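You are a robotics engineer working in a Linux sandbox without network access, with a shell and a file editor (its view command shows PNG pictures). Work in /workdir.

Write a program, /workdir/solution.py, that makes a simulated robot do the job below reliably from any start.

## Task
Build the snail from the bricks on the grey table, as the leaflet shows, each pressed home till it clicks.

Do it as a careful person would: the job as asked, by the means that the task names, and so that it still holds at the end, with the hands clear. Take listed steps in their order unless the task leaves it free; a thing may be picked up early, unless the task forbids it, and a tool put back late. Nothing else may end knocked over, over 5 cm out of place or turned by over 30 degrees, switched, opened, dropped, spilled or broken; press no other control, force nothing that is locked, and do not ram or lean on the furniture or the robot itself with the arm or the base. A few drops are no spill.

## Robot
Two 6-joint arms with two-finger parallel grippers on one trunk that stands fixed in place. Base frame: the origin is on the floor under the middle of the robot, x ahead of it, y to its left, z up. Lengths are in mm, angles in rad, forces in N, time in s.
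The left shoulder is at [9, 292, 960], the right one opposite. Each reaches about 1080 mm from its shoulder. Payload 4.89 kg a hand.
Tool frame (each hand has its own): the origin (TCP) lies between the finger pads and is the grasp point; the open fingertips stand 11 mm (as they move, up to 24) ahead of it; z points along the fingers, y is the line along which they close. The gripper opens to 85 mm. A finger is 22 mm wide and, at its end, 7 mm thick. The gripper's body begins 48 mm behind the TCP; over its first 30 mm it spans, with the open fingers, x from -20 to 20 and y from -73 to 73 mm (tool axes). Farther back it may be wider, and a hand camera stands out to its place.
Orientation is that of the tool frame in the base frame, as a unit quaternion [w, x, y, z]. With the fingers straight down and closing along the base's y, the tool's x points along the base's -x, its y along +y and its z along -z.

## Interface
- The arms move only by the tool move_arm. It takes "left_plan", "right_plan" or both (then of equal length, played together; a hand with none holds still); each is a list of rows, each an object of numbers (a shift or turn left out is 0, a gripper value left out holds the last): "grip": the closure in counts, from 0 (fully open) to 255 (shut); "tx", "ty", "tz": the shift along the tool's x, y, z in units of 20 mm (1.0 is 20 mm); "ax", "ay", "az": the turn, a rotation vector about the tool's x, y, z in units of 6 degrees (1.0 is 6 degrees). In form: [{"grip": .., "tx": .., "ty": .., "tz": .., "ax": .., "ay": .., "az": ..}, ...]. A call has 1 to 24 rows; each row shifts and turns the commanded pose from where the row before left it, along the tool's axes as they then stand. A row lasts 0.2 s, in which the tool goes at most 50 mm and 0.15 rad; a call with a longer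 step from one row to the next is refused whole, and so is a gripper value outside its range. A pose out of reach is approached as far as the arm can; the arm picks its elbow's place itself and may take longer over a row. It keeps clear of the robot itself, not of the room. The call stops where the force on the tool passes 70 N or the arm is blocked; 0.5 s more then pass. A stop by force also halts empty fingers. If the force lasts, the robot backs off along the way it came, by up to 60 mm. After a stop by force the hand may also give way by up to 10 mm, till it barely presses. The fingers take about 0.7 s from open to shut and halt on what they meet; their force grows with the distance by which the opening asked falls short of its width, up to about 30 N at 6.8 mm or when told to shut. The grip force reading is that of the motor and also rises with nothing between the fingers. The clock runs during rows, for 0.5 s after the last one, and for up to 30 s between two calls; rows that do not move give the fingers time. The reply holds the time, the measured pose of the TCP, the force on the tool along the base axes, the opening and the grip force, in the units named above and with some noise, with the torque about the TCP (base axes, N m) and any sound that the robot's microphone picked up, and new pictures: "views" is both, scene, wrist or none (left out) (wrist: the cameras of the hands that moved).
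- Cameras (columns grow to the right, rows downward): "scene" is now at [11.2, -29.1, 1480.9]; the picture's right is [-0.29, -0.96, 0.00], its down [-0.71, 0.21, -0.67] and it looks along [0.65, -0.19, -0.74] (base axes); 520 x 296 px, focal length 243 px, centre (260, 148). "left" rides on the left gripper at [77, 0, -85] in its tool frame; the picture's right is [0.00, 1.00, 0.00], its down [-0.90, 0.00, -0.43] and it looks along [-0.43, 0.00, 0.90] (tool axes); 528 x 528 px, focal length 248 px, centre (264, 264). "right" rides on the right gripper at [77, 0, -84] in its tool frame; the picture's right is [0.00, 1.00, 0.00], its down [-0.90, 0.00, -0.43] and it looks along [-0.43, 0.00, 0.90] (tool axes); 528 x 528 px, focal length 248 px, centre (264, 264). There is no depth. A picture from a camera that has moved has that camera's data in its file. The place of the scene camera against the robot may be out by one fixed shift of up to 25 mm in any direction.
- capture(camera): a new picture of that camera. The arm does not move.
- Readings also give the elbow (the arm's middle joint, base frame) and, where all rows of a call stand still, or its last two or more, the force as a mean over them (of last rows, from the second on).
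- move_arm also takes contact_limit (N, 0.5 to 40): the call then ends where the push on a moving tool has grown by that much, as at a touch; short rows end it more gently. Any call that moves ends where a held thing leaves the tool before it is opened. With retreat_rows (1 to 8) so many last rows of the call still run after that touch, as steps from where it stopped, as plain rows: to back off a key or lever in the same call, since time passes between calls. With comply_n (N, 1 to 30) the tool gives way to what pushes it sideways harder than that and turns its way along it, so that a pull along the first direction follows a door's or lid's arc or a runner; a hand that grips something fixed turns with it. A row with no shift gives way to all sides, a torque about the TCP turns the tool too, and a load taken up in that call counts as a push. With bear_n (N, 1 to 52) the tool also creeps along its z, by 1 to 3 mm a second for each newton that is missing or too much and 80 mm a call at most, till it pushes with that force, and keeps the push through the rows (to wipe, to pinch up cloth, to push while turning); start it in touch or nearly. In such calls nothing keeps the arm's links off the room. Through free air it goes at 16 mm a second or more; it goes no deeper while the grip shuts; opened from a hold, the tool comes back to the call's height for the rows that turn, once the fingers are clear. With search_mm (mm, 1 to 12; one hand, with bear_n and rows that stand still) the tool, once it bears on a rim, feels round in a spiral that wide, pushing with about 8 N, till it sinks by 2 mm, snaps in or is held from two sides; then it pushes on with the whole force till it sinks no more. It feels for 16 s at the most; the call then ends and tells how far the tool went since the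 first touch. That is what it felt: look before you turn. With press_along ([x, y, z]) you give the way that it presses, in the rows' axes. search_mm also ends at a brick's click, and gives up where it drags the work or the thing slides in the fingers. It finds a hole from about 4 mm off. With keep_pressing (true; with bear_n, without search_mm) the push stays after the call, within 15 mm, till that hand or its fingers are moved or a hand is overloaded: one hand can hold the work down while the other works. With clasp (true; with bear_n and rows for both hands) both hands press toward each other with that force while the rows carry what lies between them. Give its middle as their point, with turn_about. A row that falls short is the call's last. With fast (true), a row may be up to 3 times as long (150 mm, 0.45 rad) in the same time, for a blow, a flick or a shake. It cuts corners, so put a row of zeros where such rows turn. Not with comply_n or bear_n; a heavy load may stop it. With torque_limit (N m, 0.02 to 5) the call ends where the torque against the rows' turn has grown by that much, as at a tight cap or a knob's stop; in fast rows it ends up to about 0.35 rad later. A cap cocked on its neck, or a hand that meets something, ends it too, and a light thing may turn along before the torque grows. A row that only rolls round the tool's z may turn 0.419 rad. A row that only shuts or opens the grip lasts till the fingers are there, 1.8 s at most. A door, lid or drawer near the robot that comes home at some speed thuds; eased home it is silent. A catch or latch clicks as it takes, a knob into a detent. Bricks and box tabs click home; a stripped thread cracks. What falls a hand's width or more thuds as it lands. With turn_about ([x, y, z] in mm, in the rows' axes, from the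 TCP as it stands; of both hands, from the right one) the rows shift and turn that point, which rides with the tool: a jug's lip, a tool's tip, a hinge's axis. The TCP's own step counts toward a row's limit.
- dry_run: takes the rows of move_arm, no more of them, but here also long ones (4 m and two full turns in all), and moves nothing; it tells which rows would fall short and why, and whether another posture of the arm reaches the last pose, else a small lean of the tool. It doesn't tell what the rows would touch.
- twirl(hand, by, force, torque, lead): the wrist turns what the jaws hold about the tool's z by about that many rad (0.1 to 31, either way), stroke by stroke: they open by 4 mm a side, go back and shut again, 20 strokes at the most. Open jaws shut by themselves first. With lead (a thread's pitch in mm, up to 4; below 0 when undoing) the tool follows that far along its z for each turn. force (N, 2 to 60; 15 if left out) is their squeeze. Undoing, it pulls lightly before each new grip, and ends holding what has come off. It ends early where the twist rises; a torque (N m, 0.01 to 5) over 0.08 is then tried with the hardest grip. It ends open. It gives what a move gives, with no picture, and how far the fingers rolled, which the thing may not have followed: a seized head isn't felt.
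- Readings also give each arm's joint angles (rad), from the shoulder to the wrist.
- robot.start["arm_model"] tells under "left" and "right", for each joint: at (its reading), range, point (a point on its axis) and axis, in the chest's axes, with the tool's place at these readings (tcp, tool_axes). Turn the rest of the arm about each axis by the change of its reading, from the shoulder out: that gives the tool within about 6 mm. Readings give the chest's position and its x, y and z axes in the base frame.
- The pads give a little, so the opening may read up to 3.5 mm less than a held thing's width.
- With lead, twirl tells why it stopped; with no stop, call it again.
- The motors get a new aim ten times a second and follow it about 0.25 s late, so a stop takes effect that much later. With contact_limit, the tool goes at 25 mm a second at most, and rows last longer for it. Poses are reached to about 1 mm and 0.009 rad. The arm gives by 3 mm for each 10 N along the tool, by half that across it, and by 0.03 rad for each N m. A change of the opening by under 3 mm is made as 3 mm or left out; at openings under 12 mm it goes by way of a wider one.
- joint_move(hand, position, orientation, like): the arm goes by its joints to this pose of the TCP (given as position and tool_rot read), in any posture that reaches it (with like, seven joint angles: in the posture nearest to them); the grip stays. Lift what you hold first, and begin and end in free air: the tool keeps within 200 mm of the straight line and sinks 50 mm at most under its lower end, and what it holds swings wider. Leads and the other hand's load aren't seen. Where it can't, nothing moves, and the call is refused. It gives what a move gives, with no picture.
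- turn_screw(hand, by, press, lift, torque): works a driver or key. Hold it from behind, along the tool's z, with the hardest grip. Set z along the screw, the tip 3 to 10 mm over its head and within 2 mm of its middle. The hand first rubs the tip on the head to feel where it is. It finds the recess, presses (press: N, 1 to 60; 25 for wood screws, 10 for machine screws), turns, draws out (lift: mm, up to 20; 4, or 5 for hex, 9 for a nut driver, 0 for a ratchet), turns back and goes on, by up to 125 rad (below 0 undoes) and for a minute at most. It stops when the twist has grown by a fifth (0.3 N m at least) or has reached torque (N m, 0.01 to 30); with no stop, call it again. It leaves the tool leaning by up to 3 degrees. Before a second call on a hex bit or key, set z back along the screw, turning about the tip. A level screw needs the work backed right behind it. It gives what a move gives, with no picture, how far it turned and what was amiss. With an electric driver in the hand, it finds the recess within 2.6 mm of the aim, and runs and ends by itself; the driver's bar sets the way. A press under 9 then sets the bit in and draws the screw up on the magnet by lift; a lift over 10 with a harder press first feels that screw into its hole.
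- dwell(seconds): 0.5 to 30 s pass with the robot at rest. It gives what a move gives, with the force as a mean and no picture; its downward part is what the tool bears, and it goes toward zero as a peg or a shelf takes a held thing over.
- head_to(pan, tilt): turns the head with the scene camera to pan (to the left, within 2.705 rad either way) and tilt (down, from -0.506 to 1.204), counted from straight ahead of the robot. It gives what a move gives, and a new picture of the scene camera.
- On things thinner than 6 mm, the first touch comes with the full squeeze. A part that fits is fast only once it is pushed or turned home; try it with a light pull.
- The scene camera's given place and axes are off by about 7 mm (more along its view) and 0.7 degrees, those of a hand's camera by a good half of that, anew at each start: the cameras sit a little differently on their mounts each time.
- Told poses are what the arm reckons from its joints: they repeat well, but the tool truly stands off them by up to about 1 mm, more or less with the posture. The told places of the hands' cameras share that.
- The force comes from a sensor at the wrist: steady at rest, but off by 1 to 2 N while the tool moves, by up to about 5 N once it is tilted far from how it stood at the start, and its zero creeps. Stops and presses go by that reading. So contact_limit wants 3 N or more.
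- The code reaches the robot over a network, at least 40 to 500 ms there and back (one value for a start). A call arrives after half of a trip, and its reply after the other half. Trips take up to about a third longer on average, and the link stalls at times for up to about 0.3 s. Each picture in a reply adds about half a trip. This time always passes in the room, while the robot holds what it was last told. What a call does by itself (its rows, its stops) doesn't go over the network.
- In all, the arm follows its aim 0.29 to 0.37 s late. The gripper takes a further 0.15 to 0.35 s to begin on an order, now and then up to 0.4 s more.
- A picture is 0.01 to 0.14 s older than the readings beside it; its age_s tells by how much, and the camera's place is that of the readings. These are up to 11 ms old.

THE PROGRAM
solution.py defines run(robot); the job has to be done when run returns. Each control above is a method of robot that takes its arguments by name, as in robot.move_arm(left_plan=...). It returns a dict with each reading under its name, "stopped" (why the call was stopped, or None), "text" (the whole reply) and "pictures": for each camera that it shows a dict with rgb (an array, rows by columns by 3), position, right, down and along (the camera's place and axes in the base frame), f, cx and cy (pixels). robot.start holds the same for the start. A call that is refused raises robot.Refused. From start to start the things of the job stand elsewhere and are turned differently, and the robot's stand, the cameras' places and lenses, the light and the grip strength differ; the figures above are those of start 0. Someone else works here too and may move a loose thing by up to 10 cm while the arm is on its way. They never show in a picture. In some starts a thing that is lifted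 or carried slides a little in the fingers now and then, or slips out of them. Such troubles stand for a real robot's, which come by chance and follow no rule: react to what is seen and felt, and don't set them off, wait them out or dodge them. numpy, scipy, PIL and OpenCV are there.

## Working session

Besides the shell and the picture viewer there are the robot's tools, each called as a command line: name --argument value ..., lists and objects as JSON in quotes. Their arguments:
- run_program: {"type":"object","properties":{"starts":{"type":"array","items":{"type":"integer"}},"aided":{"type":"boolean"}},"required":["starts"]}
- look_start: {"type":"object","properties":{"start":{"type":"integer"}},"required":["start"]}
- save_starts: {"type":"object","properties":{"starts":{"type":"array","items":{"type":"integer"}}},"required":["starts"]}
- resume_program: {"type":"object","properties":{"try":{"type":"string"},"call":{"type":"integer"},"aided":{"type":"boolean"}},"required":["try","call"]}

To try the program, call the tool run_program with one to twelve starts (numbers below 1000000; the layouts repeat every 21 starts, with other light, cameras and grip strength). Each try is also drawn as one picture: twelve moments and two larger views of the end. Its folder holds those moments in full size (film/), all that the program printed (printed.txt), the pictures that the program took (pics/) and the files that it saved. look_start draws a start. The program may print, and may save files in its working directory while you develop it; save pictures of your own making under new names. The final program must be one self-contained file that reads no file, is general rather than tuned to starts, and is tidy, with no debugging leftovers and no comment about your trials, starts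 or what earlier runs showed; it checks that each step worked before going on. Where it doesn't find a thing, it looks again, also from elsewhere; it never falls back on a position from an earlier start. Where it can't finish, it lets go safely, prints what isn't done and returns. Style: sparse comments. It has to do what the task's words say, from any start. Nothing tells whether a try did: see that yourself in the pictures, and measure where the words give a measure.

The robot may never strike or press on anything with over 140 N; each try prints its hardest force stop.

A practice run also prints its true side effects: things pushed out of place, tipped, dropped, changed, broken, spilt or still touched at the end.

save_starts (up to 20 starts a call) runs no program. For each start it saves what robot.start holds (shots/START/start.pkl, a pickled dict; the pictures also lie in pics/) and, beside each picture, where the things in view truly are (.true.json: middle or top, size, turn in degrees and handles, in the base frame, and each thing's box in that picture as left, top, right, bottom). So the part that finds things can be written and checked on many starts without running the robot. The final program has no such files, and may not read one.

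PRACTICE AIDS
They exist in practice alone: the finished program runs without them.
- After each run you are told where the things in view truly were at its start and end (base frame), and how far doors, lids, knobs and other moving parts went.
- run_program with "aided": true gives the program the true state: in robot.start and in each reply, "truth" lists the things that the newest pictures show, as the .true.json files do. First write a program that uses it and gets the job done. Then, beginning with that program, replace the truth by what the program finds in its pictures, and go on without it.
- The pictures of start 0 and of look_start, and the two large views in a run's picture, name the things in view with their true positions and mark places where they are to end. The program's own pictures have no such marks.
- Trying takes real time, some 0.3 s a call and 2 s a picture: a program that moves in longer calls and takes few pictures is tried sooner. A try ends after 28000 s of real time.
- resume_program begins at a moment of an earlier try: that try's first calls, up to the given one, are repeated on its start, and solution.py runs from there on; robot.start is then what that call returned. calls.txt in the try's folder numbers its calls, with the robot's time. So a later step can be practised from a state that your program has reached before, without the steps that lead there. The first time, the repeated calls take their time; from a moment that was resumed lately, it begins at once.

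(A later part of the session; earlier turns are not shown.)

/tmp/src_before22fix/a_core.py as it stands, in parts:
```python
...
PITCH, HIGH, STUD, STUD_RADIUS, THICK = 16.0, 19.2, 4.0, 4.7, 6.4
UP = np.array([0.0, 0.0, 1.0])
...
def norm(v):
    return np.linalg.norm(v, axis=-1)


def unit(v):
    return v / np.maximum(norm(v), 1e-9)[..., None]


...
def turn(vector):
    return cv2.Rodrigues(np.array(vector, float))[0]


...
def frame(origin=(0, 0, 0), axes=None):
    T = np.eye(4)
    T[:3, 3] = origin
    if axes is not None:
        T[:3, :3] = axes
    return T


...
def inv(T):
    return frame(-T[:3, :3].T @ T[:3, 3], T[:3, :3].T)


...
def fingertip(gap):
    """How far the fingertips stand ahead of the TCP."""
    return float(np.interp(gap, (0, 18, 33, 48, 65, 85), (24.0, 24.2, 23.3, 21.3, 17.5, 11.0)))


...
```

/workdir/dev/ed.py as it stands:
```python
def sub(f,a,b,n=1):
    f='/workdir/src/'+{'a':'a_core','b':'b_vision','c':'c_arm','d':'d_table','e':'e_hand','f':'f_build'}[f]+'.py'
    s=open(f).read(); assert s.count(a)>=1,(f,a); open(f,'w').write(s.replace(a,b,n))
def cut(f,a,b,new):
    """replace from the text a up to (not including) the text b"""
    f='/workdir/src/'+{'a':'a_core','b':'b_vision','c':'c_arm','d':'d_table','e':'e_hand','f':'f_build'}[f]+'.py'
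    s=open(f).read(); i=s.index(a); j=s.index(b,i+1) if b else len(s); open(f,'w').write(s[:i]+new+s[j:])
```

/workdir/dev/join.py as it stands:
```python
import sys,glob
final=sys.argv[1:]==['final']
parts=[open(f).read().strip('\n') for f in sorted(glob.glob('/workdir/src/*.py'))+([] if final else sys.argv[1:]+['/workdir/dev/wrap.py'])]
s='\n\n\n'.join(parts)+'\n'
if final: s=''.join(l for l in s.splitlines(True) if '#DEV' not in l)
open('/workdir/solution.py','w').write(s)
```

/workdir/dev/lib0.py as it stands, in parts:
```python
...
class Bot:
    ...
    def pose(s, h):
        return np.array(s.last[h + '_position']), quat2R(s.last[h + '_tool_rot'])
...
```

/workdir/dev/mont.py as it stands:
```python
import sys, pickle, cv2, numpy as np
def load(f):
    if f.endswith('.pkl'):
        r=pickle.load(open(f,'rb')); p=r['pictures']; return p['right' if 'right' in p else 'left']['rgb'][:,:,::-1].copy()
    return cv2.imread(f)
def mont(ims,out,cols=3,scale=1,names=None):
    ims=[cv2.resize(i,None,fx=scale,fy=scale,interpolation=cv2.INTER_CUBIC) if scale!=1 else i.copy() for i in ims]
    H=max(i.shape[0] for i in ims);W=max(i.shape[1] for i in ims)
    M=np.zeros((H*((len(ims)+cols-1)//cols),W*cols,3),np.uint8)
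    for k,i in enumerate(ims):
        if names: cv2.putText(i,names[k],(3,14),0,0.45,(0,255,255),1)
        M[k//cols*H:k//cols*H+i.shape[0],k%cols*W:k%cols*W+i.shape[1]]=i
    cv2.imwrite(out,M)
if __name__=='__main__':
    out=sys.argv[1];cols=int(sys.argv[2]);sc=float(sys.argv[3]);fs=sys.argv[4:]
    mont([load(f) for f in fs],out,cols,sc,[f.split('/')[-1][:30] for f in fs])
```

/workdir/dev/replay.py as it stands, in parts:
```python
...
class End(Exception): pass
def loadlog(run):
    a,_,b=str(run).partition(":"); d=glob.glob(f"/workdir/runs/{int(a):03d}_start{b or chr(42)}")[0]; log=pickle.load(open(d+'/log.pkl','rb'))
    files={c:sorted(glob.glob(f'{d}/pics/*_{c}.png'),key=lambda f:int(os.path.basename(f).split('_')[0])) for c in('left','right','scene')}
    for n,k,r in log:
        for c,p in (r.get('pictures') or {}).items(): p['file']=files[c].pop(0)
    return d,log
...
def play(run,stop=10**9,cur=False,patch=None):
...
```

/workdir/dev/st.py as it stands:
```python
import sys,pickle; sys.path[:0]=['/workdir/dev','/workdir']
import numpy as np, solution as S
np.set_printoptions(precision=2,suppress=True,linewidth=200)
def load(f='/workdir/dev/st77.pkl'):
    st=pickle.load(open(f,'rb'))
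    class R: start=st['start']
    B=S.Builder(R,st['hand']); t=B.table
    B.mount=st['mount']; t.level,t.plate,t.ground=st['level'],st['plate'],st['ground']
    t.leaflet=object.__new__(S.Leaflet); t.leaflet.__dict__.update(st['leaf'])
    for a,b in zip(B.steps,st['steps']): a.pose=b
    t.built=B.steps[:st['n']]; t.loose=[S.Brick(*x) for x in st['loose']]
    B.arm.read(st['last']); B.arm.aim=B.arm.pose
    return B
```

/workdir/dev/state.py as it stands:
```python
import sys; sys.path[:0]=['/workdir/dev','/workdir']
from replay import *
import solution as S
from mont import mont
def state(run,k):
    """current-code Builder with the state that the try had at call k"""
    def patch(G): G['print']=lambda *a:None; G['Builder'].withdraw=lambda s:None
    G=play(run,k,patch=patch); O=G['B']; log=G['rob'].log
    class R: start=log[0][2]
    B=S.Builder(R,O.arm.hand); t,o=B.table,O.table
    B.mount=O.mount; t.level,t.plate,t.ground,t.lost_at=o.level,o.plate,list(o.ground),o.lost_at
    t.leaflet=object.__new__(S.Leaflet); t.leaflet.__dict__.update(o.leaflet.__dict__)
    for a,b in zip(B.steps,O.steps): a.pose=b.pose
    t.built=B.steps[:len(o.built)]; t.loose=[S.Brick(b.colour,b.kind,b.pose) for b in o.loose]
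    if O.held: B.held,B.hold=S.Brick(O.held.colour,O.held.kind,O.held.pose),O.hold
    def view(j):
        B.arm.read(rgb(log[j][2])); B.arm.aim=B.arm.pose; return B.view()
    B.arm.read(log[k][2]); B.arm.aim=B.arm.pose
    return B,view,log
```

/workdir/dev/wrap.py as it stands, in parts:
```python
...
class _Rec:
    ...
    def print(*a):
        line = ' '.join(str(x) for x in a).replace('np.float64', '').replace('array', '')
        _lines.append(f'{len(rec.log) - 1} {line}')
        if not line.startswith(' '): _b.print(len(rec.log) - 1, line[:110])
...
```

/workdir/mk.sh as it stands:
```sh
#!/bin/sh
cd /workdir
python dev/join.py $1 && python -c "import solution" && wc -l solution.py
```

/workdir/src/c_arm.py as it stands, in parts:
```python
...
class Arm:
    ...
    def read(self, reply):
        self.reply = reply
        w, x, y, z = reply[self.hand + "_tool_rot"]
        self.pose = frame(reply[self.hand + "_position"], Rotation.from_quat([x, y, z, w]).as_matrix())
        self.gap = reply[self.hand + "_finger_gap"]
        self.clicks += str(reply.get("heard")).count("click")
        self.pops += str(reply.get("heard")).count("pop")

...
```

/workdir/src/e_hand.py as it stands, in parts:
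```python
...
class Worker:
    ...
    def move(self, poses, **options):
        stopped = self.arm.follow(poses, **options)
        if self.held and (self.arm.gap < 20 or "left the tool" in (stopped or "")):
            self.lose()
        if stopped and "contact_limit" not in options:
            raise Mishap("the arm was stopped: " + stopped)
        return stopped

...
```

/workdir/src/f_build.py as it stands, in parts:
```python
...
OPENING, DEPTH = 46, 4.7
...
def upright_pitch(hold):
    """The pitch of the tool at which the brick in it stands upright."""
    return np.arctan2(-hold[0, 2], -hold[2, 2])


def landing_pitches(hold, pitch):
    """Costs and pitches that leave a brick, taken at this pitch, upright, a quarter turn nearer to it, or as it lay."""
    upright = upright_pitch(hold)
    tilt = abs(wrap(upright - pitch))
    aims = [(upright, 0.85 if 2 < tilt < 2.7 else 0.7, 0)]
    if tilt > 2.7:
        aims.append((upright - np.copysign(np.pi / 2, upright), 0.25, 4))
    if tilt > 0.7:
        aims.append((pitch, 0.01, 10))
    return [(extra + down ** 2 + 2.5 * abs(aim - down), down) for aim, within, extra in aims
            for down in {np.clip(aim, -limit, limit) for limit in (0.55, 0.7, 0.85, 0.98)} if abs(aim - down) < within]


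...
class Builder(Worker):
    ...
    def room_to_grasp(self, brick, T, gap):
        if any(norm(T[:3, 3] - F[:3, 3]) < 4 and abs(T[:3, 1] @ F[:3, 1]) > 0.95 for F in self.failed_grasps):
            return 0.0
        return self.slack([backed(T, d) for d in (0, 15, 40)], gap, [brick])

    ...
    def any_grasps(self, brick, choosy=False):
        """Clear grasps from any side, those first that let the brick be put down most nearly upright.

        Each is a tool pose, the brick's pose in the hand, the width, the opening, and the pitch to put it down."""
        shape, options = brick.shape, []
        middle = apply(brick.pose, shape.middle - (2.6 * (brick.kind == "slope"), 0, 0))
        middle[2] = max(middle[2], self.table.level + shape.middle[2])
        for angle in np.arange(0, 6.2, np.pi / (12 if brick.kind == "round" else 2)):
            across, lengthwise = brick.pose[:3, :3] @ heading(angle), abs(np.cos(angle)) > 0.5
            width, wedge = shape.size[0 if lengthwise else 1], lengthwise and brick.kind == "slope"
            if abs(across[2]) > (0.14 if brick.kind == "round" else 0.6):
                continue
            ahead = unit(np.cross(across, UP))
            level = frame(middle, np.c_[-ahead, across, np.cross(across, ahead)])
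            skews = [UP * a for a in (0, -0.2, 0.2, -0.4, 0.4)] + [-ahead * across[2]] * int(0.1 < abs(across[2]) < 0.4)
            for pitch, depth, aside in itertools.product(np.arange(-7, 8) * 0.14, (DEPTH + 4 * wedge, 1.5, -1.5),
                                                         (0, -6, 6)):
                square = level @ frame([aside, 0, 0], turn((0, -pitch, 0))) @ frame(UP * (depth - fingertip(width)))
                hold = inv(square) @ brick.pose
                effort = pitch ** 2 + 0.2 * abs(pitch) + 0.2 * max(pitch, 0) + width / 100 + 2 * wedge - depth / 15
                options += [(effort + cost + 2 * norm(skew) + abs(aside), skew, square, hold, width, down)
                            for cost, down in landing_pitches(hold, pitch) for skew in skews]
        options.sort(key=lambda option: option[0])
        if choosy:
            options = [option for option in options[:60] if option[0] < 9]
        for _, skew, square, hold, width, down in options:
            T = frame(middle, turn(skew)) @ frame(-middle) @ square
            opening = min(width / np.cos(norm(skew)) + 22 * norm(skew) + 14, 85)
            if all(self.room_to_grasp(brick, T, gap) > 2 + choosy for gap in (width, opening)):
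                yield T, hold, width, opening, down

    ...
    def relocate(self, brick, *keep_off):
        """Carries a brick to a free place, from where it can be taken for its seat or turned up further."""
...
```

run_program --starts '[75,69,77,84,85,86,87,88]' --aided true

```text
start 75: the program ran to its end; ended at 1448 s after 583 calls; force stops 0; side effects: snail on the floor; picture: runs/023_start75/film.png
truly, at the start (base frame, mm): green base plate middle [950.0, -475.0, 745.0], turned 58.0 degrees; yellow two-by-two sloped brick middle [656.0, -188.0, 752.0], turned -95.0 degrees; yellow two-by-four brick middle [828.0, -444.0, 752.0], turned 52.0 degrees; yellow two-by-three brick middle [721.0, -360.0, 752.0], turned -148.0 degrees; blue two-by-four brick middle [1096.0, -562.0, 752.0], turned -3.0 degrees; yellow two-by-two brick middle [825.0, -353.0, 752.0], turned 21.0 degrees; red two-by-two brick middle [988.0, -670.0, 752.0], turned 31.0 degrees; pink two-by-two brick middle [693.0, -274.0, 752.0], turned 71.0 degrees; yellow two-by-three brick middle [624.0, -328.0, 752.0], turned -65.0 degrees; blue two-by-two sloped brick middle [498.0, -72.0, 752.0], turned -177.0 degrees; blue two-by-two sloped brick middle [779.0, -193.0, 752.0], turned -2.0 degrees; white round brick middle [541.0, 36.0, 752.0], turned 17.0 degrees; snail leaflet middle [920.0, -170.0, 887.0], turned -47.0 degrees
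truly, at the end (base frame, mm): green base plate middle [920.0, -474.0, 745.0], turned 57.0 degrees; yellow two-by-two sloped brick middle [885.0, -528.0, 758.0], turned -123.0 degrees; yellow two-by-four brick middle [911.0, -488.0, 758.0], turned 57.0 degrees; yellow two-by-three brick middle [950.0, -427.0, 796.0], turned -123.0 degrees; blue two-by-four brick middle [911.0, -488.0, 777.0], turned -123.0 degrees; yellow two-by-two brick middle [946.0, -434.0, 777.0], turned 147.0 degrees; red two-by-two brick middle [902.0, -501.0, 797.0], turned -33.0 degrees; pink two-by-two brick middle [920.0, -474.0, 796.0], turned 57.0 degrees; yellow two-by-three brick middle [942.0, -441.0, 758.0], turned -123.0 degrees; blue two-by-two sloped brick middle [902.0, -501.0, 816.0], turned -123.0 degrees; blue two-by-two sloped brick middle [920.0, -474.0, 816.0], turned 57.0 degrees; white round brick middle [-957.0, -1525.0, 16.0], turned 142.0 degrees; snail leaflet middle [920.0, -170.0, 887.0], turned -47.0 degrees
41 move plate
50 again: the yellow 2x4 is not where it was
88 DROP edge yellow 2x3
88 again: the yellow 2x3 left the fingers
113 relocate blue 2x4 1.0 pitch -0.56 -0.56 left 1.0 31
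132 DROP plate blue 2x4
132 again: the blue 2x4 left the fingers
140 relocate blue 2x4 -0.99 pitch 0.42 -0.98 left -0.03 63
141 again: the blue 2x4 is not where it was
149 relocate blue 2x4 -0.99 pitch 0.56 -0.87 left -0.0 63
150 again: the blue 2x4 is not where it was
158 relocate blue 2x4 -0.99 pitch 0.28 -0.98 left -0.17 63
159 again: the blue 2x4 is not where it was
167 relocate blue 2x4 -0.99 pitch 0.42 -0.98 left -0.03 63
168 again: the blue 2x4 is not where it was
176 relocate blue 2x4 -0.99 pitch -0.69 0.87 left 0.0 31
192 relocate blue 2x4 0.01 pitch -0.7 0.86 left 1.0 31
227 DROP tilt yellow 2x2
227 again: the yellow 2x2 left the fingers
235 relocate yellow 2x2 -1.0 pitch -0.7 0.85 left -0.0 31
251 relocate yellow 2x2 0.01 pitch -0.7 0.86 left 1.0 31
274 relocate red 2x2 1.0 pitch -0.28 -0.28 left 1.0 31
309 relocate yellow 2x3 -1.0 pitch -0.7 0.87 left 0.0 31
326 relocate yellow 2x3 0.01 pitch -0.7 0.86 left 1.0 31
345 DROP tilt yellow 2x3
345 again: the yellow 2x3 left the fingers
366 DROP edge blue slope
366 again: the blue slope left the fingers
388 relocate blue slope -0.02 pitch -0.42 0.85 left 0.95 31
419 DROP struct white round
419 again: the white round left the fingers
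582 stopped: the white round was not found
583 not built in: white round

start 69: the program ran to its end; ended at 1066 s after 372 calls; force stops 0; side effects: snail on the floor; picture: runs/023_start69/film.png
truly, at the start (base frame, mm): green base plate middle [768.0, -317.0, 745.0], turned 33.0 degrees; yellow two-by-two sloped brick middle [484.0, -141.0, 752.0], turned 9.0 degrees; yellow two-by-four brick middle [963.0, -419.0, 752.0], turned -43.0 degrees; yellow two-by-three brick middle [878.0, -356.0, 752.0], turned 16.0 degrees; blue two-by-four brick middle [872.0, -496.0, 752.0], turned 112.0 degrees; yellow two-by-two brick middle [562.0, -182.0, 752.0], turned -76.0 degrees; red two-by-two brick middle [832.0, -407.0, 752.0], turned 24.0 degrees; pink two-by-two brick middle [576.0, -13.0, 752.0], turned -46.0 degrees; yellow two-by-three brick middle [756.0, 1.0, 752.0], turned 34.0 degrees; blue two-by-two sloped brick middle [688.0, -175.0, 752.0], turned 17.0 degrees; blue two-by-two sloped brick middle [584.0, -112.0, 752.0], turned -17.0 degrees; white round brick middle [618.0, -209.0, 752.0], turned -41.0 degrees
truly, at the end (base frame, mm): 
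126 relocate yellow 2x3 1.0 pitch 0.56 0.56 left 1.0 31
158 again: the blue slope left the fingers
178 relocate blue slope -0.75 pitch -0.0 0.0 left -0.75 31
194 relocate blue slope -0.76 pitch -0.84 0.85 left 0.74 31
229 DROP struct white round
229 again: the white round left the fingers
371 stopped: the white round was not found
372 not built in: white round

start 77: the program ran to its end; ended at 922 s after 358 calls; force stops 0; side effects: none; picture: runs/023_start77/film.png
truly, at the start (base frame, mm): green base plate middle [954.0, -494.0, 745.0], turned 30.0 degrees; yellow two-by-two sloped brick middle [718.0, -248.0, 752.0], turned -89.0 degrees; yellow two-by-four brick middle [824.0, -402.0, 752.0], turned -126.0 degrees; yellow two-by-three brick middle [729.0, -149.0, 752.0], turned 147.0 degrees; blue two-by-four brick middle [1069.0, -682.0, 752.0], turned -47.0 degrees; yellow two-by-two brick middle [655.0, -343.0, 752.0], turned 164.0 degrees; red two-by-two brick middle [734.0, -332.0, 752.0], turned 27.0 degrees; pink two-by-two brick middle [514.0, -161.0, 752.0], turned 160.0 degrees; yellow two-by-three brick middle [870.0, -292.0, 752.0], turned 127.0 degrees; blue two-by-two sloped brick middle [635.0, -118.0, 752.0], turned 162.0 degrees; blue two-by-two sloped brick middle [529.0, -80.0, 752.0], turned 42.0 degrees; white round brick middle [447.0, -87.0, 752.0], turned 100.0 degrees
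truly, at the end (base frame, mm): green base plate middle [909.0, -466.0, 745.0], turned 31.0 degrees; yellow two-by-two sloped brick middle [854.0, -499.0, 758.0], turned -149.0 degrees; yellow two-by-four brick middle [895.0, -474.0, 758.0], turned -149.0 degrees; yellow two-by-three brick middle [943.0, -445.0, 758.0], turned -149.0 degrees; yellow two-by-two brick middle [950.0, -441.0, 777.0], turned 121.0 degrees; red two-by-two brick middle [881.0, -482.0, 796.0], turned 121.0 degrees; pink two-by-two brick middle [909.0, -466.0, 796.0], turned 121.0 degrees; yellow two-by-three brick middle [957.0, -437.0, 796.0], turned 31.0 degrees; blue two-by-two sloped brick middle [881.0, -482.0, 816.0], turned -149.0 degrees; blue two-by-two sloped brick middle [909.0, -466.0, 816.0], turned 31.0 degrees; white round brick middle [950.0, -441.0, 816.0], turned 31.0 degrees; snail leaflet middle [939.0, -192.0, 887.0], turned -45.0 degrees
17 move plate
60 DROP roll yellow 2x3
60 again: the yellow 2x3 left the fingers
85 relocate blue 2x4 1.0 pitch -0.7 -0.7 left 1.0 31
103 DROP struct blue 2x4
103 again: the blue 2x4 left the fingers
150 DROP struct red 2x2
150 again: the red 2x2 left the fingers
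158 relocate red 2x2 0.01 pitch 0.28 -0.98 left 0.96 31
188 again: the pink 2x2 left the fingers
203 relocate yellow 2x3 0.0 pitch 0.7 -0.87 left 1.0 47
234 again: the blue slope is not where it was
269 DROP roll white round
269 again: the white round left the fingers
278 again: the white round left the fingers
286 relocate white round 0.99 pitch -0.28 -0.21 left 1.0 32
289 again: the white round is not where it was
332 relocate white round 0.99 pitch -0.42 -0.5 left 1.0 32
358 the snail is built

start 84: the program ran to its end; ended at 1029 s after 398 calls; force stops 0; side effects: none; picture: runs/023_start84/film.png
truly, at the start (base frame, mm): green base plate middle [784.0, -331.0, 745.0], turned -58.0 degrees; yellow two-by-two sloped brick middle [608.0, -239.0, 752.0], turned -128.0 degrees; yellow two-by-four brick middle [940.0, -527.0, 752.0], turned -46.0 degrees; yellow two-by-three brick middle [586.0, 6.0, 752.0], turned 49.0 degrees; blue two-by-four brick middle [898.0, -432.0, 752.0], turned -34.0 degrees; yellow two-by-two brick middle [434.0, -102.0, 752.0], turned 153.0 degrees; red two-by-two brick middle [946.0, -631.0, 752.0], turned -122.0 degrees; pink two-by-two brick middle [715.0, -190.0, 752.0], turned 126.0 degrees; yellow two-by-three brick middle [537.0, -179.0, 752.0], turned 104.0 degrees; blue two-by-two sloped brick middle [708.0, -25.0, 752.0], turned 80.0 degrees; blue two-by-two sloped brick middle [606.0, -137.0, 752.0], turned 135.0 degrees; white round brick middle [632.0, -322.0, 752.0], turned 140.0 degrees
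truly, at the end (base frame, mm): green base plate middle [783.0, -331.0, 745.0], turned -60.0 degrees; yellow two-by-two sloped brick middle [750.0, -275.0, 758.0], turned 120.0 degrees; yellow two-by-four brick middle [774.0, -317.0, 758.0], turned -60.0 degrees; yellow two-by-three brick middle [811.0, -379.0, 796.0], turned -60.0 degrees; blue two-by-four brick middle [774.0, -317.0, 777.0], turned 120.0 degrees; yellow two-by-two brick middle [807.0, -372.0, 777.0], turned 120.0 degrees; red two-by-two brick middle [766.0, -303.0, 796.0], turned -60.0 degrees; pink two-by-two brick middle [783.0, -331.0, 797.0], turned -150.0 degrees; yellow two-by-three brick middle [803.0, -365.0, 758.0], turned -60.0 degrees; blue two-by-two sloped brick middle [766.0, -303.0, 816.0], turned 120.0 degrees; blue two-by-two sloped brick middle [783.0, -331.0, 816.0], turned -60.0 degrees; white round brick middle [746.0, -331.0, 766.0], turned 49.0 degrees; snail leaflet middle [946.0, -215.0, 887.0], turned -47.0 degrees
72 DROP edge blue 2x4
72 again: the blue 2x4 left the fingers
82 relocate blue 2x4 0.22 pitch -0.55 0.78 left 1.0 63
143 DROP plate pink 2x2
143 again: the pink 2x2 left the fingers
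151 relocate pink 2x2 1.0 pitch -0.28 -0.27 left 1.0 31
194 DROP tilt blue slope
194 again: the blue slope left the fingers
214 relocate blue slope -0.01 pitch -0.7 0.89 left 1.0 31
233 DROP roll blue slope
233 again: the blue slope left the fingers
242 relocate blue slope -0.75 pitch -0.84 0.85 left 0.75 31
273 DROP plate white round
273 again: the white round left the fingers
317 again: there is no way to take the white round
325 again: there is no way to take the white round
333 again: there is no way to take the white round
341 again: there is no way to take the white round
349 again: there is no way to take the white round
357 again: there is no way to take the white round
365 again: there is no way to take the white round
373 again: there is no way to take the white round
381 again: there is no way to take the white round
389 again: there is no way to take the white round
397 again: there is no way to take the white round
397 stopped: too many mishaps
398 not built in: white round

start 85: the program ran to its end; ended at 642 s after 304 calls; force stops 0; side effects: none; picture: runs/023_start85/film.png
truly, at the start (base frame, mm): green base plate middle [746.0, -287.0, 745.0], turned 141.0 degrees; yellow two-by-two sloped brick middle [574.0, -176.0, 752.0], turned -16.0 degrees; yellow two-by-four brick middle [1022.0, -502.0, 752.0], turned -32.0 degrees; yellow two-by-three brick middle [591.0, -87.0, 752.0], turned -105.0 degrees; blue two-by-four brick middle [1096.0, -674.0, 752.0], turned -149.0 degrees; yellow two-by-two brick middle [610.0, -249.0, 752.0], turned 21.0 degrees; red two-by-two brick middle [790.0, -510.0, 752.0], turned 62.0 degrees; pink two-by-two brick middle [622.0, 3.0, 752.0], turned -13.0 degrees; yellow two-by-three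 brick middle [449.0, 27.0, 752.0], turned 44.0 degrees; blue two-by-two sloped brick middle [467.0, -125.0, 752.0], turned 77.0 degrees; blue two-by-two sloped brick middle [647.0, -133.0, 752.0], turned 85.0 degrees; white round brick middle [531.0, -41.0, 752.0], turned -47.0 degrees; snail leaflet middle [939.0, -192.0, 887.0], turned -45.0 degrees
truly, at the end (base frame, mm): green base plate middle [746.0, -288.0, 745.0], turned 141.0 degrees; yellow two-by-two sloped brick middle [696.0, -248.0, 758.0], turned 142.0 degrees; yellow two-by-three brick middle [789.0, -323.0, 797.0], turned -39.0 degrees; blue two-by-four brick middle [733.0, -278.0, 777.0], turned -39.0 degrees; yellow two-by-two brick middle [783.0, -318.0, 777.0], turned 52.0 degrees; pink two-by-two brick middle [746.0, -288.0, 796.0], turned -38.0 degrees; yellow two-by-three brick middle [777.0, -313.0, 758.0], turned -39.0 degrees; blue two-by-two sloped brick middle [746.0, -288.0, 816.0], turned -39.0 degrees; blue two-by-two sloped brick middle [721.0, -268.0, 816.0], turned 141.0 degrees; white round brick middle [783.0, -318.0, 816.0], turned -128.0 degrees; snail leaflet middle [939.0, -192.0, 887.0], turned -45.0 degrees
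18 relocate yellow 2x4 1.0 pitch -0.28 -0.28 left 1.0 31
68 DROP roll yellow 2x3
68 again: the yellow 2x3 left the fingers
93 relocate blue 2x4 1.0 pitch -0.84 -0.84 left 1.0 31
160 relocate yellow 2x3 0.01 pitch -0.7 0.86 left 1.0 47
190 DROP tilt blue slope
190 again: the blue slope left the fingers
212 DROP edge blue slope
212 again: the blue slope left the fingers
222 relocate blue slope -0.0 pitch 0.28 0.28 left -0.0 31
238 relocate blue slope -0.0 pitch -0.28 0.85 left 0.9 31
268 DROP tilt white round
268 again: the white round left the fingers
276 relocate white round 0.03 pitch -0.69 0.85 left 1.0 32
304 the snail is built

start 86: the program ran to its end; ended at 470 s after 178 calls; force stops 0; side effects: snail on the floor; picture: runs/023_start86/film.png
truly, at the start (base frame, mm): green base plate middle [781.0, -348.0, 745.0], turned -163.0 degrees; yellow two-by-two sloped brick middle [641.0, -246.0, 752.0], turned 81.0 degrees; yellow two-by-four brick middle [951.0, -425.0, 752.0], turned 34.0 degrees; yellow two-by-three brick middle [648.0, -117.0, 752.0], turned -156.0 degrees; blue two-by-four brick middle [1006.0, -660.0, 752.0], turned -40.0 degrees; yellow two-by-two brick middle [497.0, -156.0, 752.0], turned -174.0 degrees; red two-by-two brick middle [906.0, -572.0, 752.0], turned 117.0 degrees; pink two-by-two brick middle [693.0, -213.0, 752.0], turned -58.0 degrees; yellow two-by-three brick middle [714.0, -147.0, 752.0], turned 161.0 degrees; blue two-by-two sloped brick middle [498.0, 11.0, 752.0], turned 63.0 degrees; blue two-by-two sloped brick middle [578.0, -101.0, 752.0], turned -42.0 degrees; white round brick middle [604.0, -313.0, 752.0], turned -119.0 degrees; snail leaflet middle [892.0, -156.0, 887.0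], turned -48.0 degrees
truly, at the end (base frame, mm): green base plate middle [781.0, -349.0, 745.0], turned -163.0 degrees; yellow two-by-two sloped brick middle [719.0, -368.0, 758.0], turned -163.0 degrees; yellow two-by-four brick middle [765.0, -354.0, 758.0], turned 17.0 degrees; yellow two-by-three brick middle [648.0, -117.0, 752.0], turned -156.0 degrees; blue two-by-four brick middle [765.0, -354.0, 777.0], turned -163.0 degrees; yellow two-by-two brick middle [827.0, -336.0, 777.0], turned -163.0 degrees; red two-by-two brick middle [750.0, -359.0, 797.0], turned 16.0 degrees; pink two-by-two brick middle [687.0, -1043.0, 12.0], turned -31.0 degrees; yellow two-by-three brick middle [819.0, -338.0, 758.0], turned -163.0 degrees; blue two-by-two sloped brick middle [498.0, 11.0, 752.0], turned 63.0 degrees; blue two-by-two sloped brick middle [578.0, -101.0, 752.0], turned -42.0 degrees; white round brick middle [604.0, -313.0, 752.0], turned -119.0 degrees; snail leaflet middle [892.0, -156.0, 887.0], turned -48.0 degrees
64 relocate blue 2x4 1.0 pitch -0.28 -0.28 left 1.0 31
124 DROP edge pink 2x2
124 again: the pink 2x2 left the fingers
177 stopped: the pink 2x2 was not found
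178 not built in: pink 2x2, yellow 2x3, blue slope, blue slope, white round

start 87: the program ran to its end; ended at 1032 s after 437 calls; force stops 0; side effects: none; picture: runs/023_start87/film.png
truly, at the start (base frame, mm): green base plate middle [786.0, -321.0, 745.0], turned 132.0 degrees; yellow two-by-two sloped brick middle [759.0, -421.0, 752.0], turned 23.0 degrees; yellow two-by-four brick middle [1091.0, -561.0, 752.0], turned -89.0 degrees; yellow two-by-three brick middle [655.0, -261.0, 752.0], turned 85.0 degrees; blue two-by-four brick middle [821.0, -490.0, 752.0], turned -115.0 degrees; yellow two-by-two brick middle [727.0, -141.0, 752.0], turned 117.0 degrees; red two-by-two brick middle [914.0, -397.0, 752.0], turned -124.0 degrees; pink two-by-two brick middle [640.0, -172.0, 752.0], turned -158.0 degrees; yellow two-by-three brick middle [592.0, -220.0, 752.0], turned -46.0 degrees; blue two-by-two sloped brick middle [792.0, -197.0, 752.0], turned 30.0 degrees; blue two-by-two sloped brick middle [459.0, -104.0, 752.0], turned -25.0 degrees; white round brick middle [551.0, -63.0, 752.0], turned -8.0 degrees
truly, at the end (base frame, mm): green base plate middle [785.0, -319.0, 745.0], turned 132.0 degrees; yellow two-by-two sloped brick middle [743.0, -272.0, 758.0], turned 132.0 degrees; yellow two-by-three brick middle [812.0, -349.0, 758.0], turned 132.0 degrees; blue two-by-four brick middle [775.0, -307.0, 777.0], turned 132.0 degrees; yellow two-by-two brick middle [817.0, -355.0, 777.0], turned 42.0 degrees; red two-by-two brick middle [764.0, -295.0, 797.0], turned -48.0 degrees; pink two-by-two brick middle [785.0, -319.0, 797.0], turned -138.0 degrees; yellow two-by-three brick middle [823.0, -361.0,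 796.0], turned 132.0 degrees; blue two-by-two sloped brick middle [764.0, -295.0, 816.0], turned 132.0 degrees; white round brick middle [551.0, -63.0, 752.0], turned -8.0 degrees; snail leaflet middle [942.0, -204.0, 887.0], turned -46.0 degrees
17 relocate yellow 2x4 1.0 pitch -0.56 -0.56 left 1.0 63
50 again: the yellow slope left the fingers
76 DROP plate yellow 2x3
76 again: the yellow 2x3 left the fingers
115 DROP struct blue 2x4
115 again: the blue 2x4 left the fingers
123 relocate blue 2x4 -1.0 pitch -0.7 0.87 left 0.0 31
139 relocate blue 2x4 0.01 pitch -0.56 0.85 left 0.99 31
189 DROP edge red 2x2
189 again: the red 2x2 left the fingers
199 relocate red 2x2 -1.0 pitch -0.7 0.87 left -0.0 31
205 again: the red 2x2 left the fingers
215 relocate red 2x2 0.01 pitch -0.28 0.85 left 0.91 31
257 DROP edge yellow 2x3
257 again: the yellow 2x3 left the fingers
285 DROP struct blue slope
285 again: the blue slope left the fingers
315 again: there is no way to take the blue slope
325 again: there is no way to take the blue slope
335 again: there is no way to take the blue slope
361 again: there is no way to take the blue slope
436 stopped: the blue slope was not found
437 not built in: blue slope, white round

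start 88: the program ran to its end; ended at 848 s after 332 calls; force stops 0; side effects: none; picture: runs/023_start88/film.png
truly, at the start (base frame, mm): green base plate middle [824.0, -325.0, 745.0], turned 142.0 degrees; yellow two-by-two sloped brick middle [580.0, -254.0, 752.0], turned 135.0 degrees; yellow two-by-four brick middle [703.0, -366.0, 752.0], turned -112.0 degrees; yellow two-by-three brick middle [647.0, -222.0, 752.0], turned 7.0 degrees; blue two-by-four brick middle [834.0, -512.0, 752.0], turned 41.0 degrees; yellow two-by-two brick middle [748.0, -433.0, 752.0], turned -87.0 degrees; red two-by-two brick middle [816.0, -447.0, 752.0], turned 130.0 degrees; pink two-by-two brick middle [423.0, -23.0, 752.0], turned -3.0 degrees; yellow two-by-three brick middle [614.0, -82.0, 752.0], turned -124.0 degrees; blue two-by-two sloped brick middle [474.0, -62.0, 752.0], turned -96.0 degrees; blue two-by-two sloped brick middle [773.0, -181.0, 752.0], turned -87.0 degrees; white round brick middle [518.0, -147.0, 752.0], turned -24.0 degrees
truly, at the end (base frame, mm): green base plate middle [823.0, -324.0, 745.0], turned 143.0 degrees; yellow two-by-two sloped brick middle [772.0, -286.0, 758.0], turned 143.0 degrees; yellow two-by-four brick middle [810.0, -314.0, 758.0], turned -37.0 degrees; yellow two-by-three brick middle [855.0, -348.0, 758.0], turned -37.0 degrees; blue two-by-four brick middle [810.0, -314.0, 777.0], turned -37.0 degrees; yellow two-by-two brick middle [862.0, -353.0, 777.0], turned -127.0 degrees; red two-by-two brick middle [798.0, -305.0, 797.0], turned -127.0 degrees; pink two-by-two brick middle [823.0, -324.0, 796.0], turned -37.0 degrees; yellow two-by-three brick middle [868.0, -358.0, 796.0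], turned -37.0 degrees; blue two-by-two sloped brick middle [798.0, -305.0, 816.0], turned 143.0 degrees; blue two-by-two sloped brick middle [823.0, -324.0, 816.0], turned -37.0 degrees; white round brick middle [861.0, -353.0, 816.0], turned -37.0 degrees; snail leaflet middle [948.0, -201.0, 887.0], turned -46.0 degrees
88 DROP roll blue 2x4
88 again: the blue 2x4 left the fingers
140 DROP struct pink 2x2
140 again: the pink 2x2 left the fingers
148 relocate pink 2x2 0.01 pitch -0.7 0.86 left 1.0 31
178 DROP struct yellow 2x3
178 again: the yellow 2x3 left the fingers
247 relocate yellow 2x3 0.01 pitch 0.56 -0.98 left 1.0 47
286 relocate blue slope 1.0 pitch -0.14 -0.14 left 1.0 31
316 DROP roll white round
316 again: the white round left the fingers
332 the snail is built
```

```bash
cd /workdir && python - <<'E'
import sys,glob,pickle; sys.path[:0]=['/workdir/dev']
import numpy as np
n=0
for d in sorted(glob.glob('runs/01[3-9]*')+glob.glob('runs/02*')):
    try: L=open(d+'/full.txt').read().split('\n'); log=pickle.load(open(d+'/log.pkl','rb'))
    except Exception: continue
    n+=1
    h='left' if 'left_plan' in log[2][1] else 'right'
    for i,l in enumerate(L):
        if 'left the fingers' in l and 'DROP' not in L[i-1]:
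            k=int(l.split()[0]); nxt=[x for x in L[i+1:] if ' take ' in x or 'relocate' in x or 'stopped' in x][:1]
            print(d[5:],l[:50],np.round(log[k][2][h+'_position']),log[k][2].get('heard') or '', '->',nxt[0][:60] if nxt else '')
print(n)
E
```

```text
013_start16 112 again the blue slope left the fingers [ 701. -331.  840.] thud -> 
015_start25 120 again: the pink 2x2 left the fingers [422. -21. 808.]  -> 123  take pink 2x2 277.4
015_start33 54 again: the yellow slope left the fingers [ 655. -187.  808.]  -> 57  take yellow slope 151.0
015_start33 191 again: the blue slope left the fingers [ 775. -194.  809.]  -> 194  take blue slope 449.0
015_start34 125 again: the red 2x2 left the fingers [ 857. -423.  850.]  -> 127  take red 2x2 275.3
015_start34 133 again: the red 2x2 left the fingers [ 880. -433.  809.]  -> 135  take red 2x2 290.3
015_start34 141 again: the red 2x2 left the fingers [ 822. -400.  851.]  -> 149 relocate red 2x2 0.03 pitch 0.14 -0.98 left 0.91 31
016_start25 138 again: the yellow 2x3 left the fingers [609. -88. 810.]  -> 141  take yellow 2x3 311.1
018_start48 369 again: the blue slope left the fingers [ 664. -220.  837.]  -> 387 relocate blue slope -0.76 pitch -0.0 0.0 left -0.76 31
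018_start56 196 again: the white round left the fingers [ 725. -280.  842.]  -> 199  take white round 418.2
018_start56 205 again: the white round left the fingers [ 748. -289.  828.]  -> 208  take white round 434.3
018_start57 63 again: the yellow 2x3 left the fingers [846. 359. 811.]  -> 66  take yellow 2x3 160.1
021_start66 169 again: the blue slope left the fingers [ 601. -190.  869.] thud -> 177 relocate blue slope -0.72 pitch -0.56 0.98 left 0.67 31
021_start70 44 again: the yellow slope left the fingers [ 609. -184.  808.]  -> 47  take yellow slope 106.8
021_start70 127 again: the red 2x2 left the fingers [ 814. -378.  845.]  -> 130  take red 2x2 253.5
021_start70 150 again: the pink 2x2 left the fingers [ 598. -220.  809.]  -> 153  take pink 2x2 292.9
021_start73 52 again: the yellow slope left the fingers [ 738. -261.  810.]  -> 61 relocate yellow slope -0.74 pitch -0.0 0.0 left -0.74 31
021_start74 70 again: the blue 2x4 left the fingers [ 980. -419.  808.]  -> 72  take blue 2x4 181.7
021_start80 75 again: the blue 2x4 left the fingers [ 839. -465.  821.]  -> 78  take blue 2x4 156.1
021_start80 220 again: the white round left the fingers [ 783. -313.  857.]  -> 228 relocate white round 0.04 pitch 0.7 -0.83 left 1.0 32
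022_start65 80 again: the yellow 2x3 left the fingers [ 826. -356.  812.]  -> 88  take yellow 2x3 185.4
022_start68 212 again: the blue slope left the fingers [ 749. -295.  805.]  -> 220 relocate blue slope -0.76 pitch -0.84 0.85 left 0.74 31
022_start71 85 again: the yellow 2x3 left the fingers [ 714. -254.  811.]  -> 89  take yellow 2x3 211.8
023_start69 158 again: the blue slope left the fingers [ 705. -230.  868.] thud -> 166  take blue slope 403.5
023_start77 188 again: the pink 2x2 left the fingers [ 799. -376.  850.]  -> 191  take pink 2x2 457.8
023_start77 278 again: the white round left the fingers [ 952. -439.  870.]  -> 286 relocate white round 0.99 pitch -0.28 -0.21 left 1.0 32
023_start87 50 again: the yellow slope left the fingers [ 754. -422.  809.]  -> 52  take yellow slope 115.4
023_start87 205 again: the red 2x2 left the fingers [ 918. -406.  801.]  -> 215 relocate red 2x2 0.01 pitch -0.28 0.85 left 0.91 31
82
```

```bash
cd /workdir && grep -n "identify" runs/023_start84/full.txt | tail -14 | cut -c1-120; grep -n "identify" runs/023_start87/full.txt | tail -12 | cut -c1-120;  python - <<'E'
import sys; sys.path[:0]=['/workdir/dev']
from replay import *
from mont import mont
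ims=[]
for run,ks in (('23:84',(313,314,316)),('23:87',(311,312,314))):
    d,log=loadlog(run)
    for k in ks:
        while not log[k][2].get('pictures'): k-=1
        ims.append(cv2.imread(list(log[k][2]['pictures'].values())[-1]['file']))
mont(ims,'/workdir/pics/m1.png',3,1,[str(i) for i in range(6)])
E
```

```text
94:301    identify white 0.75 None
95:306    identify white 0.75 None
96:311    identify white 0.75 None
97:317    identify white 1.05 ('round', ([ 744.71, -331.37,  764.88]), (-0.02))
99:325    identify white 1.12 ('round', ([ 744.74, -331.32,  765.27]), (-0.03))
101:333    identify white 1.13 ('round', ([ 744.63, -331.18,  764.89]), (-0.03))
103:341    identify white 1.13 ('round', ([ 744.76, -331.31,  764.83]), (-0.03))
105:349    identify white 1.13 ('round', ([ 744.52, -331.24,  765.06]), (-0.02))
107:357    identify white 1.05 ('round', ([ 744.61, -331.27,  765.03]), (-0.03))
109:365    identify white 1.13 ('round', ([ 744.55, -331.28,  764.91]), (-0.03))
111:373    identify white 0.98 ('round', ([ 744.68, -331.31,  764.97]), (-0.03))
113:381    identify white 1.12 ('round', ([ 744.71, -331.28,  764.89]), (-0.02))
115:389    identify white 1.12 ('round', ([ 744.47, -331.23,  765.07]), (-0.03))
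117:397    identify white 1.12 ('round', ([ 744.63, -331.33,  764.99]), (-0.03))
56:199    identify red 0.96 ('2x2', ([ 888.  , -274.72,  750.93]), (-1.0))
59:215    identify red 1.11 ('2x2', ([ 907.4 , -376.55,  754.95]), (0.01))
76:265    identify yellow 1.22 ('2x3', ([ 853.87, -306.01,  756.75]), (0.97))
86:303    identify blue 0.89 ('slope', ([ 997.69, -380.77,  746.01]), (-0.74))
94:325    identify blue 0.85 ('slope', ([ 998.15, -380.05,  745.79]), (-0.75))
96:335    identify blue 0.88 ('slope', ([ 998.1 , -380.02,  745.94]), (-0.75))
98:343    identify blue 0.75 None
99:361    identify blue 0.88 ('slope', ([ 997.61, -380.59,  746.07]), (-0.74))
101:369    identify blue 0.75 None
102:388    identify blue 0.75 None
103:407    identify blue 0.75 None
104:426    identify blue 0.75 None
```

View /workdir/pics/m1.png

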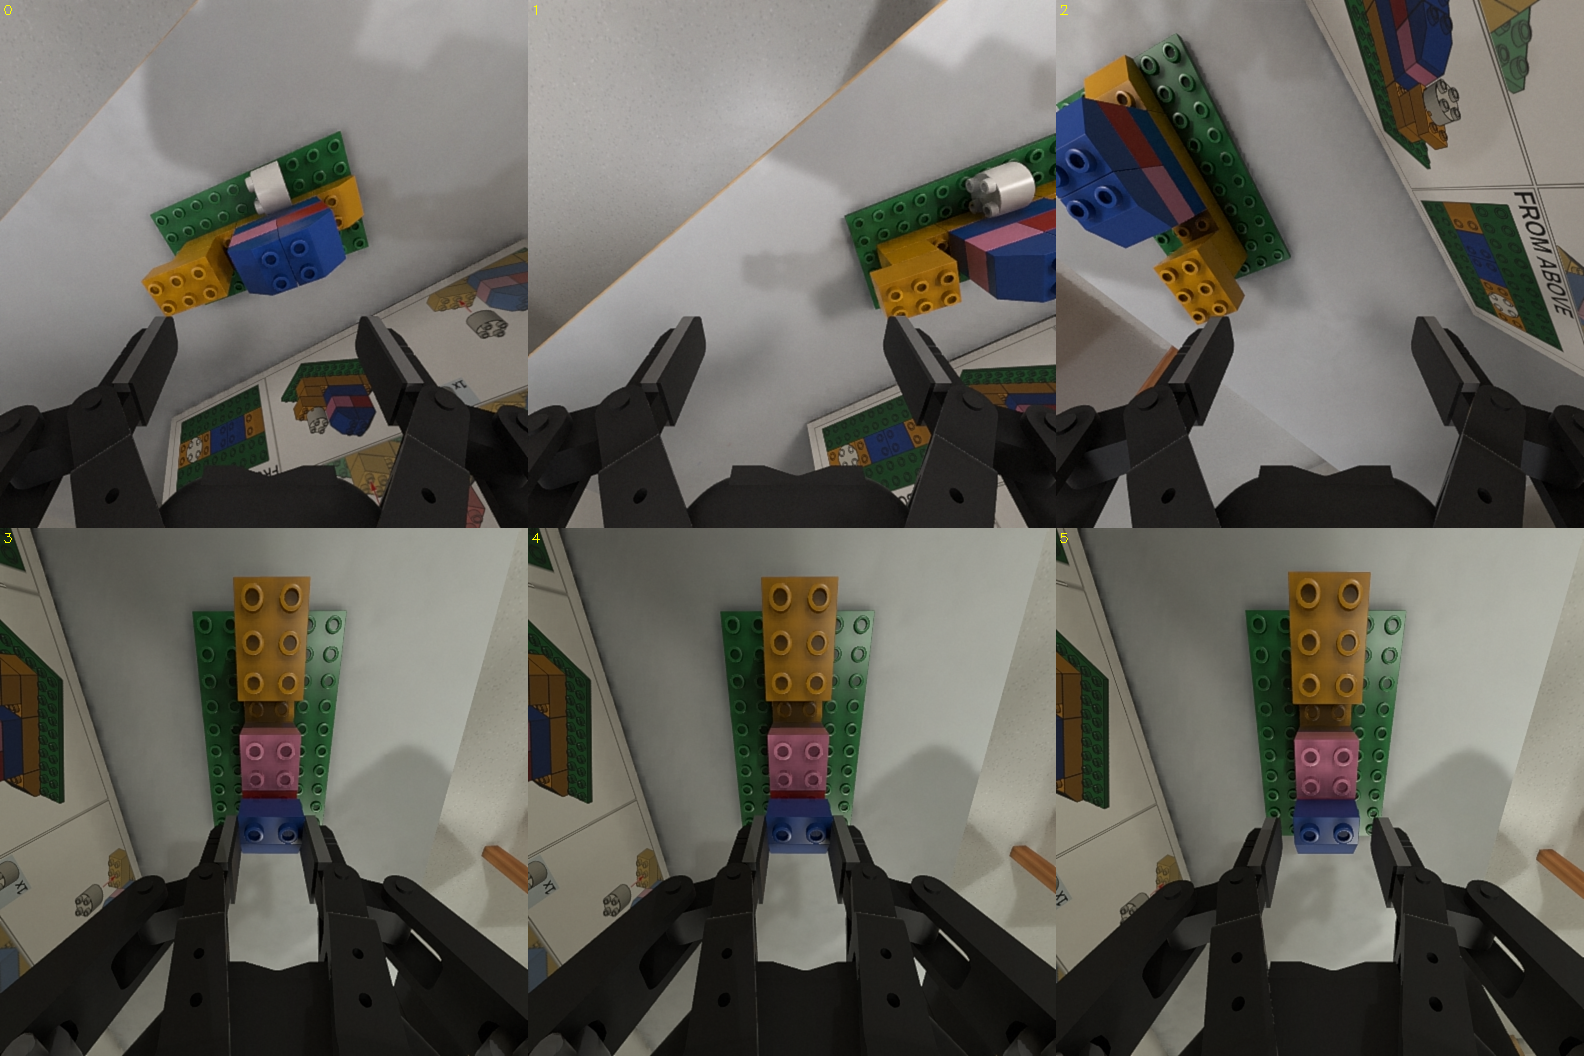

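```bash
cd /workdir && cat > dev/mkst.py <<'E'
import sys,pickle; sys.path[:0]=['/workdir/dev','/workdir']
from replay import *
run,k=sys.argv[1],int(sys.argv[2])
def patch(G):
    G['print']=lambda *a:None; G['Builder'].withdraw=lambda s:None
    rel=G['Builder'].relocate
    def r2(B,brick,*a):
        if G['rob'].k>=k: raise End()
        return rel(B,brick,*a)
    G['Builder'].relocate=r2
G=play(run,k,patch=patch); O=G['B']; o=O.table
st=dict(start={k:v for k,v in G['rob'].log[0][2].items()},hand=O.arm.hand,mount=O.mount,level=o.level,plate=o.plate,ground=o.ground,leaf=o.leaflet.__dict__,steps=[s.pose for s in O.steps],n=len(o.built),loose=[(b.colour,b.kind,b.pose) for b in o.loose],last=G['rob'].log[k][2])
pickle.dump(st,open('/workdir/dev/st%s.pkl'%run.split(':')[1],'wb')); print(st['n'],[(a,b,c[:3,3].round()) for a,b,c in st['loose']])
E
python dev/mkst.py 23:84 317 & python dev/mkst.py 23:87 315; wait
```

```text
9 [('white', 'round', array([551., -64., 739.])), ('blue', 'slope', array([1004., -386.,  755.]))]
10 [('white', 'round', array([ 739., -321.,  765.]))]
```

```bash
cd /workdir && python - <<'E'
import sys; sys.path[:0]=['/workdir/dev']
from ed import *
cut('f','        for angle in np.arange(0, 6.2, np.pi / (12','        options.sort(key=lambda option: option[0])\n        if choosy','''        for side in [UP, -UP, *map(heading, np.arange(0, 6.2, np.pi / (12 if brick.kind == "round" else 2)))]:
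            across, wedge = brick.pose[:3, :3] @ side, brick.kind == "slope" and abs(side[1]) < 0.5
            if abs(across[2]) > (0.14 if brick.kind == "round" else 0.6):
                continue
            width, ahead = (shape.size + UP * STUD)[abs(side).argmax()], unit(np.cross(across, UP))
            level = frame(middle, np.c_[-ahead, across, np.cross(across, ahead)])
            skews = [UP * a for a in (0, -0.2, 0.2, -0.4, 0.4)] + [ahead * a for a in (-0.21, 0.21)]
            for pitch, depth, aside in itertools.product(np.arange(-7, 8) * 0.14, (DEPTH + 4 * wedge, 1.5, -1.5),
                                                         (0, -6, 6)):
                square = level @ frame([aside, 0, 0], turn((0, -pitch, 0))) @ frame(UP * (depth - fingertip(width)))
                hold = inv(square) @ brick.pose
                effort = pitch ** 2 + 0.2 * abs(pitch) + 0.2 * max(pitch, 0) + width / 100 + 2 * wedge - depth / 15
                options += [(effort + cost + 2 * norm(skew) + 3 * norm(skew[:2]) + abs(aside) / 3, skew, square, hold,
                             width, down) for cost, down in landing_pitches(hold, pitch) for skew in skews]
''')
sub('f','''    upright = upright_pitch(hold)
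    tilt =''','''    if abs(hold[1, 2]) > 0.9:
        return [(12, pitch)]
    upright = upright_pitch(hold)
    tilt =''')
sub('e','self.arm.gap < 20','self.arm.gap < 15')
E
./mk.sh; cat > dev/tryrel.py <<'E'
import sys,time; sys.path[:0]=['/workdir/dev']
from st import *
for f in sys.argv[1:]:
    B=load(f'/workdir/dev/st{f}.pkl'); t=B.table; b=t.loose[-1]
    t0=time.time(); rec=[]
    def r(brick,T,gap):
        v=S.Builder.room_to_grasp(B,brick,T,gap); L=S.inv(t.leaflet.foot)@T; rec.append((round(float(v),1),round(gap),L[:3,3].round(),L[:3,2].round(2),L[:3,1].round(2))); return v
    B.room_to_grasp=r
    class Done(Exception): pass
    def take(brick,T,*a): L=S.inv(t.plate)@T; print('take',L[:3,3],L[:3,2],L[:3,1],a[1:]); raise Done
    B.take=take
    try: B.relocate(b)
    except Done: pass
    except S.Mishap as e:
        print(e, S.inv(t.leaflet.foot)@b.pose)
        for x in sorted(rec,key=lambda x:-x[0])[:6]: print(x)
    print(time.time()-t0,len(rec))
E
python dev/tryrel.py 77 84 87
```

```text
1735 solution.py
relocate pink 2x2 0.98 pitch -0.28 -0.27 left 1.0 31
take [-15.26 -38.38  41.71] [ 0.03  0.28 -0.96] [ 1.   -0.05  0.01] (np.float64(31.2), np.float64(50.520832100792944))
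0.4945259094238281 440
relocate white round -0.02 pitch -0.28 -0.28 left -0.0 23
take [-18.05 -37.07  43.76] [-0.02  0.28 -0.96] [ 1.   -0.02 -0.02] (np.float64(23.2), np.float64(37.2))
5.399155378341675 3371
there is no way to take the blue slope [[  0.75   0.01  -0.67 177.44]
 [ -0.03  -1.    -0.05 -19.21]
 [ -0.67   0.06  -0.74  15.19]
 [  0.     0.     0.     1.  ]]
(-4.8, 31, array([147., -27.,  31.]), array([ 0.61,  0.21, -0.76]), array([ 0.4 , -0.92,  0.06]))
(-4.8, 31, array([147., -27.,  31.]), array([ 0.61,  0.21, -0.76]), array([-0.4 ,  0.92, -0.06]))
(-4.8, 31, array([147., -27.,  31.]), array([ 0.61,  0.21, -0.76]), array([ 0.4 , -0.92,  0.06]))
(-4.8, 31, array([147., -27.,  31.]), array([ 0.61,  0.21, -0.76]), array([ 0.4 , -0.92,  0.06]))
(-4.8, 31, array([147., -27.,  31.]), array([ 0.61,  0.21, -0.76]), array([-0.4 ,  0.92, -0.06]))
(-4.8, 31, array([147., -27.,  31.]), array([ 0.61,  0.21, -0.76]), array([-0.4 ,  0.92, -0.06]))
2.076993703842163 2898
```

```bash
cd /workdir && ./mk.sh && (timeout 550 python dev/plan.py 21:82 30 1 25 > /tmp/p1.txt 2>&1 & timeout 550 python dev/plan.py 21:71 40 2 25 > /tmp/p2.txt 2>&1; wait; cat /tmp/p1.txt /tmp/p2.txt | cut -c1-80 | sort | uniq -c | sort -k2 | head -60)
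```

```text
1735 solution.py
      1 LOOP white round [0.0, 1.0, 1.0, 1.0, 1.0, 1.0, 1.0] 2
      2 LOOP white round [1.0, 1.0, 1.0, 1.0, 1.0, 1.0, 1.0] 2
      2 ok blue 2x4 [-0.0, 1.0] 0
      1 ok blue 2x4 [-0.0, 1.0] 1
      3 ok blue 2x4 [-1.0, -0.0, 1.0] 0
      2 ok blue 2x4 [1.0] 0
      3 ok blue slope [-0.0, 1.0] 0
      2 ok blue slope [-0.77, -0.77, 1.0] 0
      2 ok blue slope [-0.77, 1.0] 0
      1 ok blue slope [-0.77, 1.0] 1
      1 ok blue slope [-1.0, -0.77, -0.77, 1.0] 1
      1 ok blue slope [-1.0, -0.77, 1.0] 0
      7 ok blue slope [0.0, 1.0] 0
      8 ok blue slope [1.0] 0
      1 ok red 2x2 [-0.0, 1.0] 0
      1 ok red 2x2 [-1.0, -0.0, 1.0] 0
      1 ok red 2x2 [-1.0, 0.0, 1.0] 0
      1 ok red 2x2 [0.0, 1.0] 0
      3 ok red 2x2 [1.0] 0
      3 ok white round [-0.0, 1.0] 0
      1 ok white round [-1.0, -0.0, 1.0] 1
      2 ok white round [0.0, 1.0] 0
      1 ok white round [1.0] 0
```

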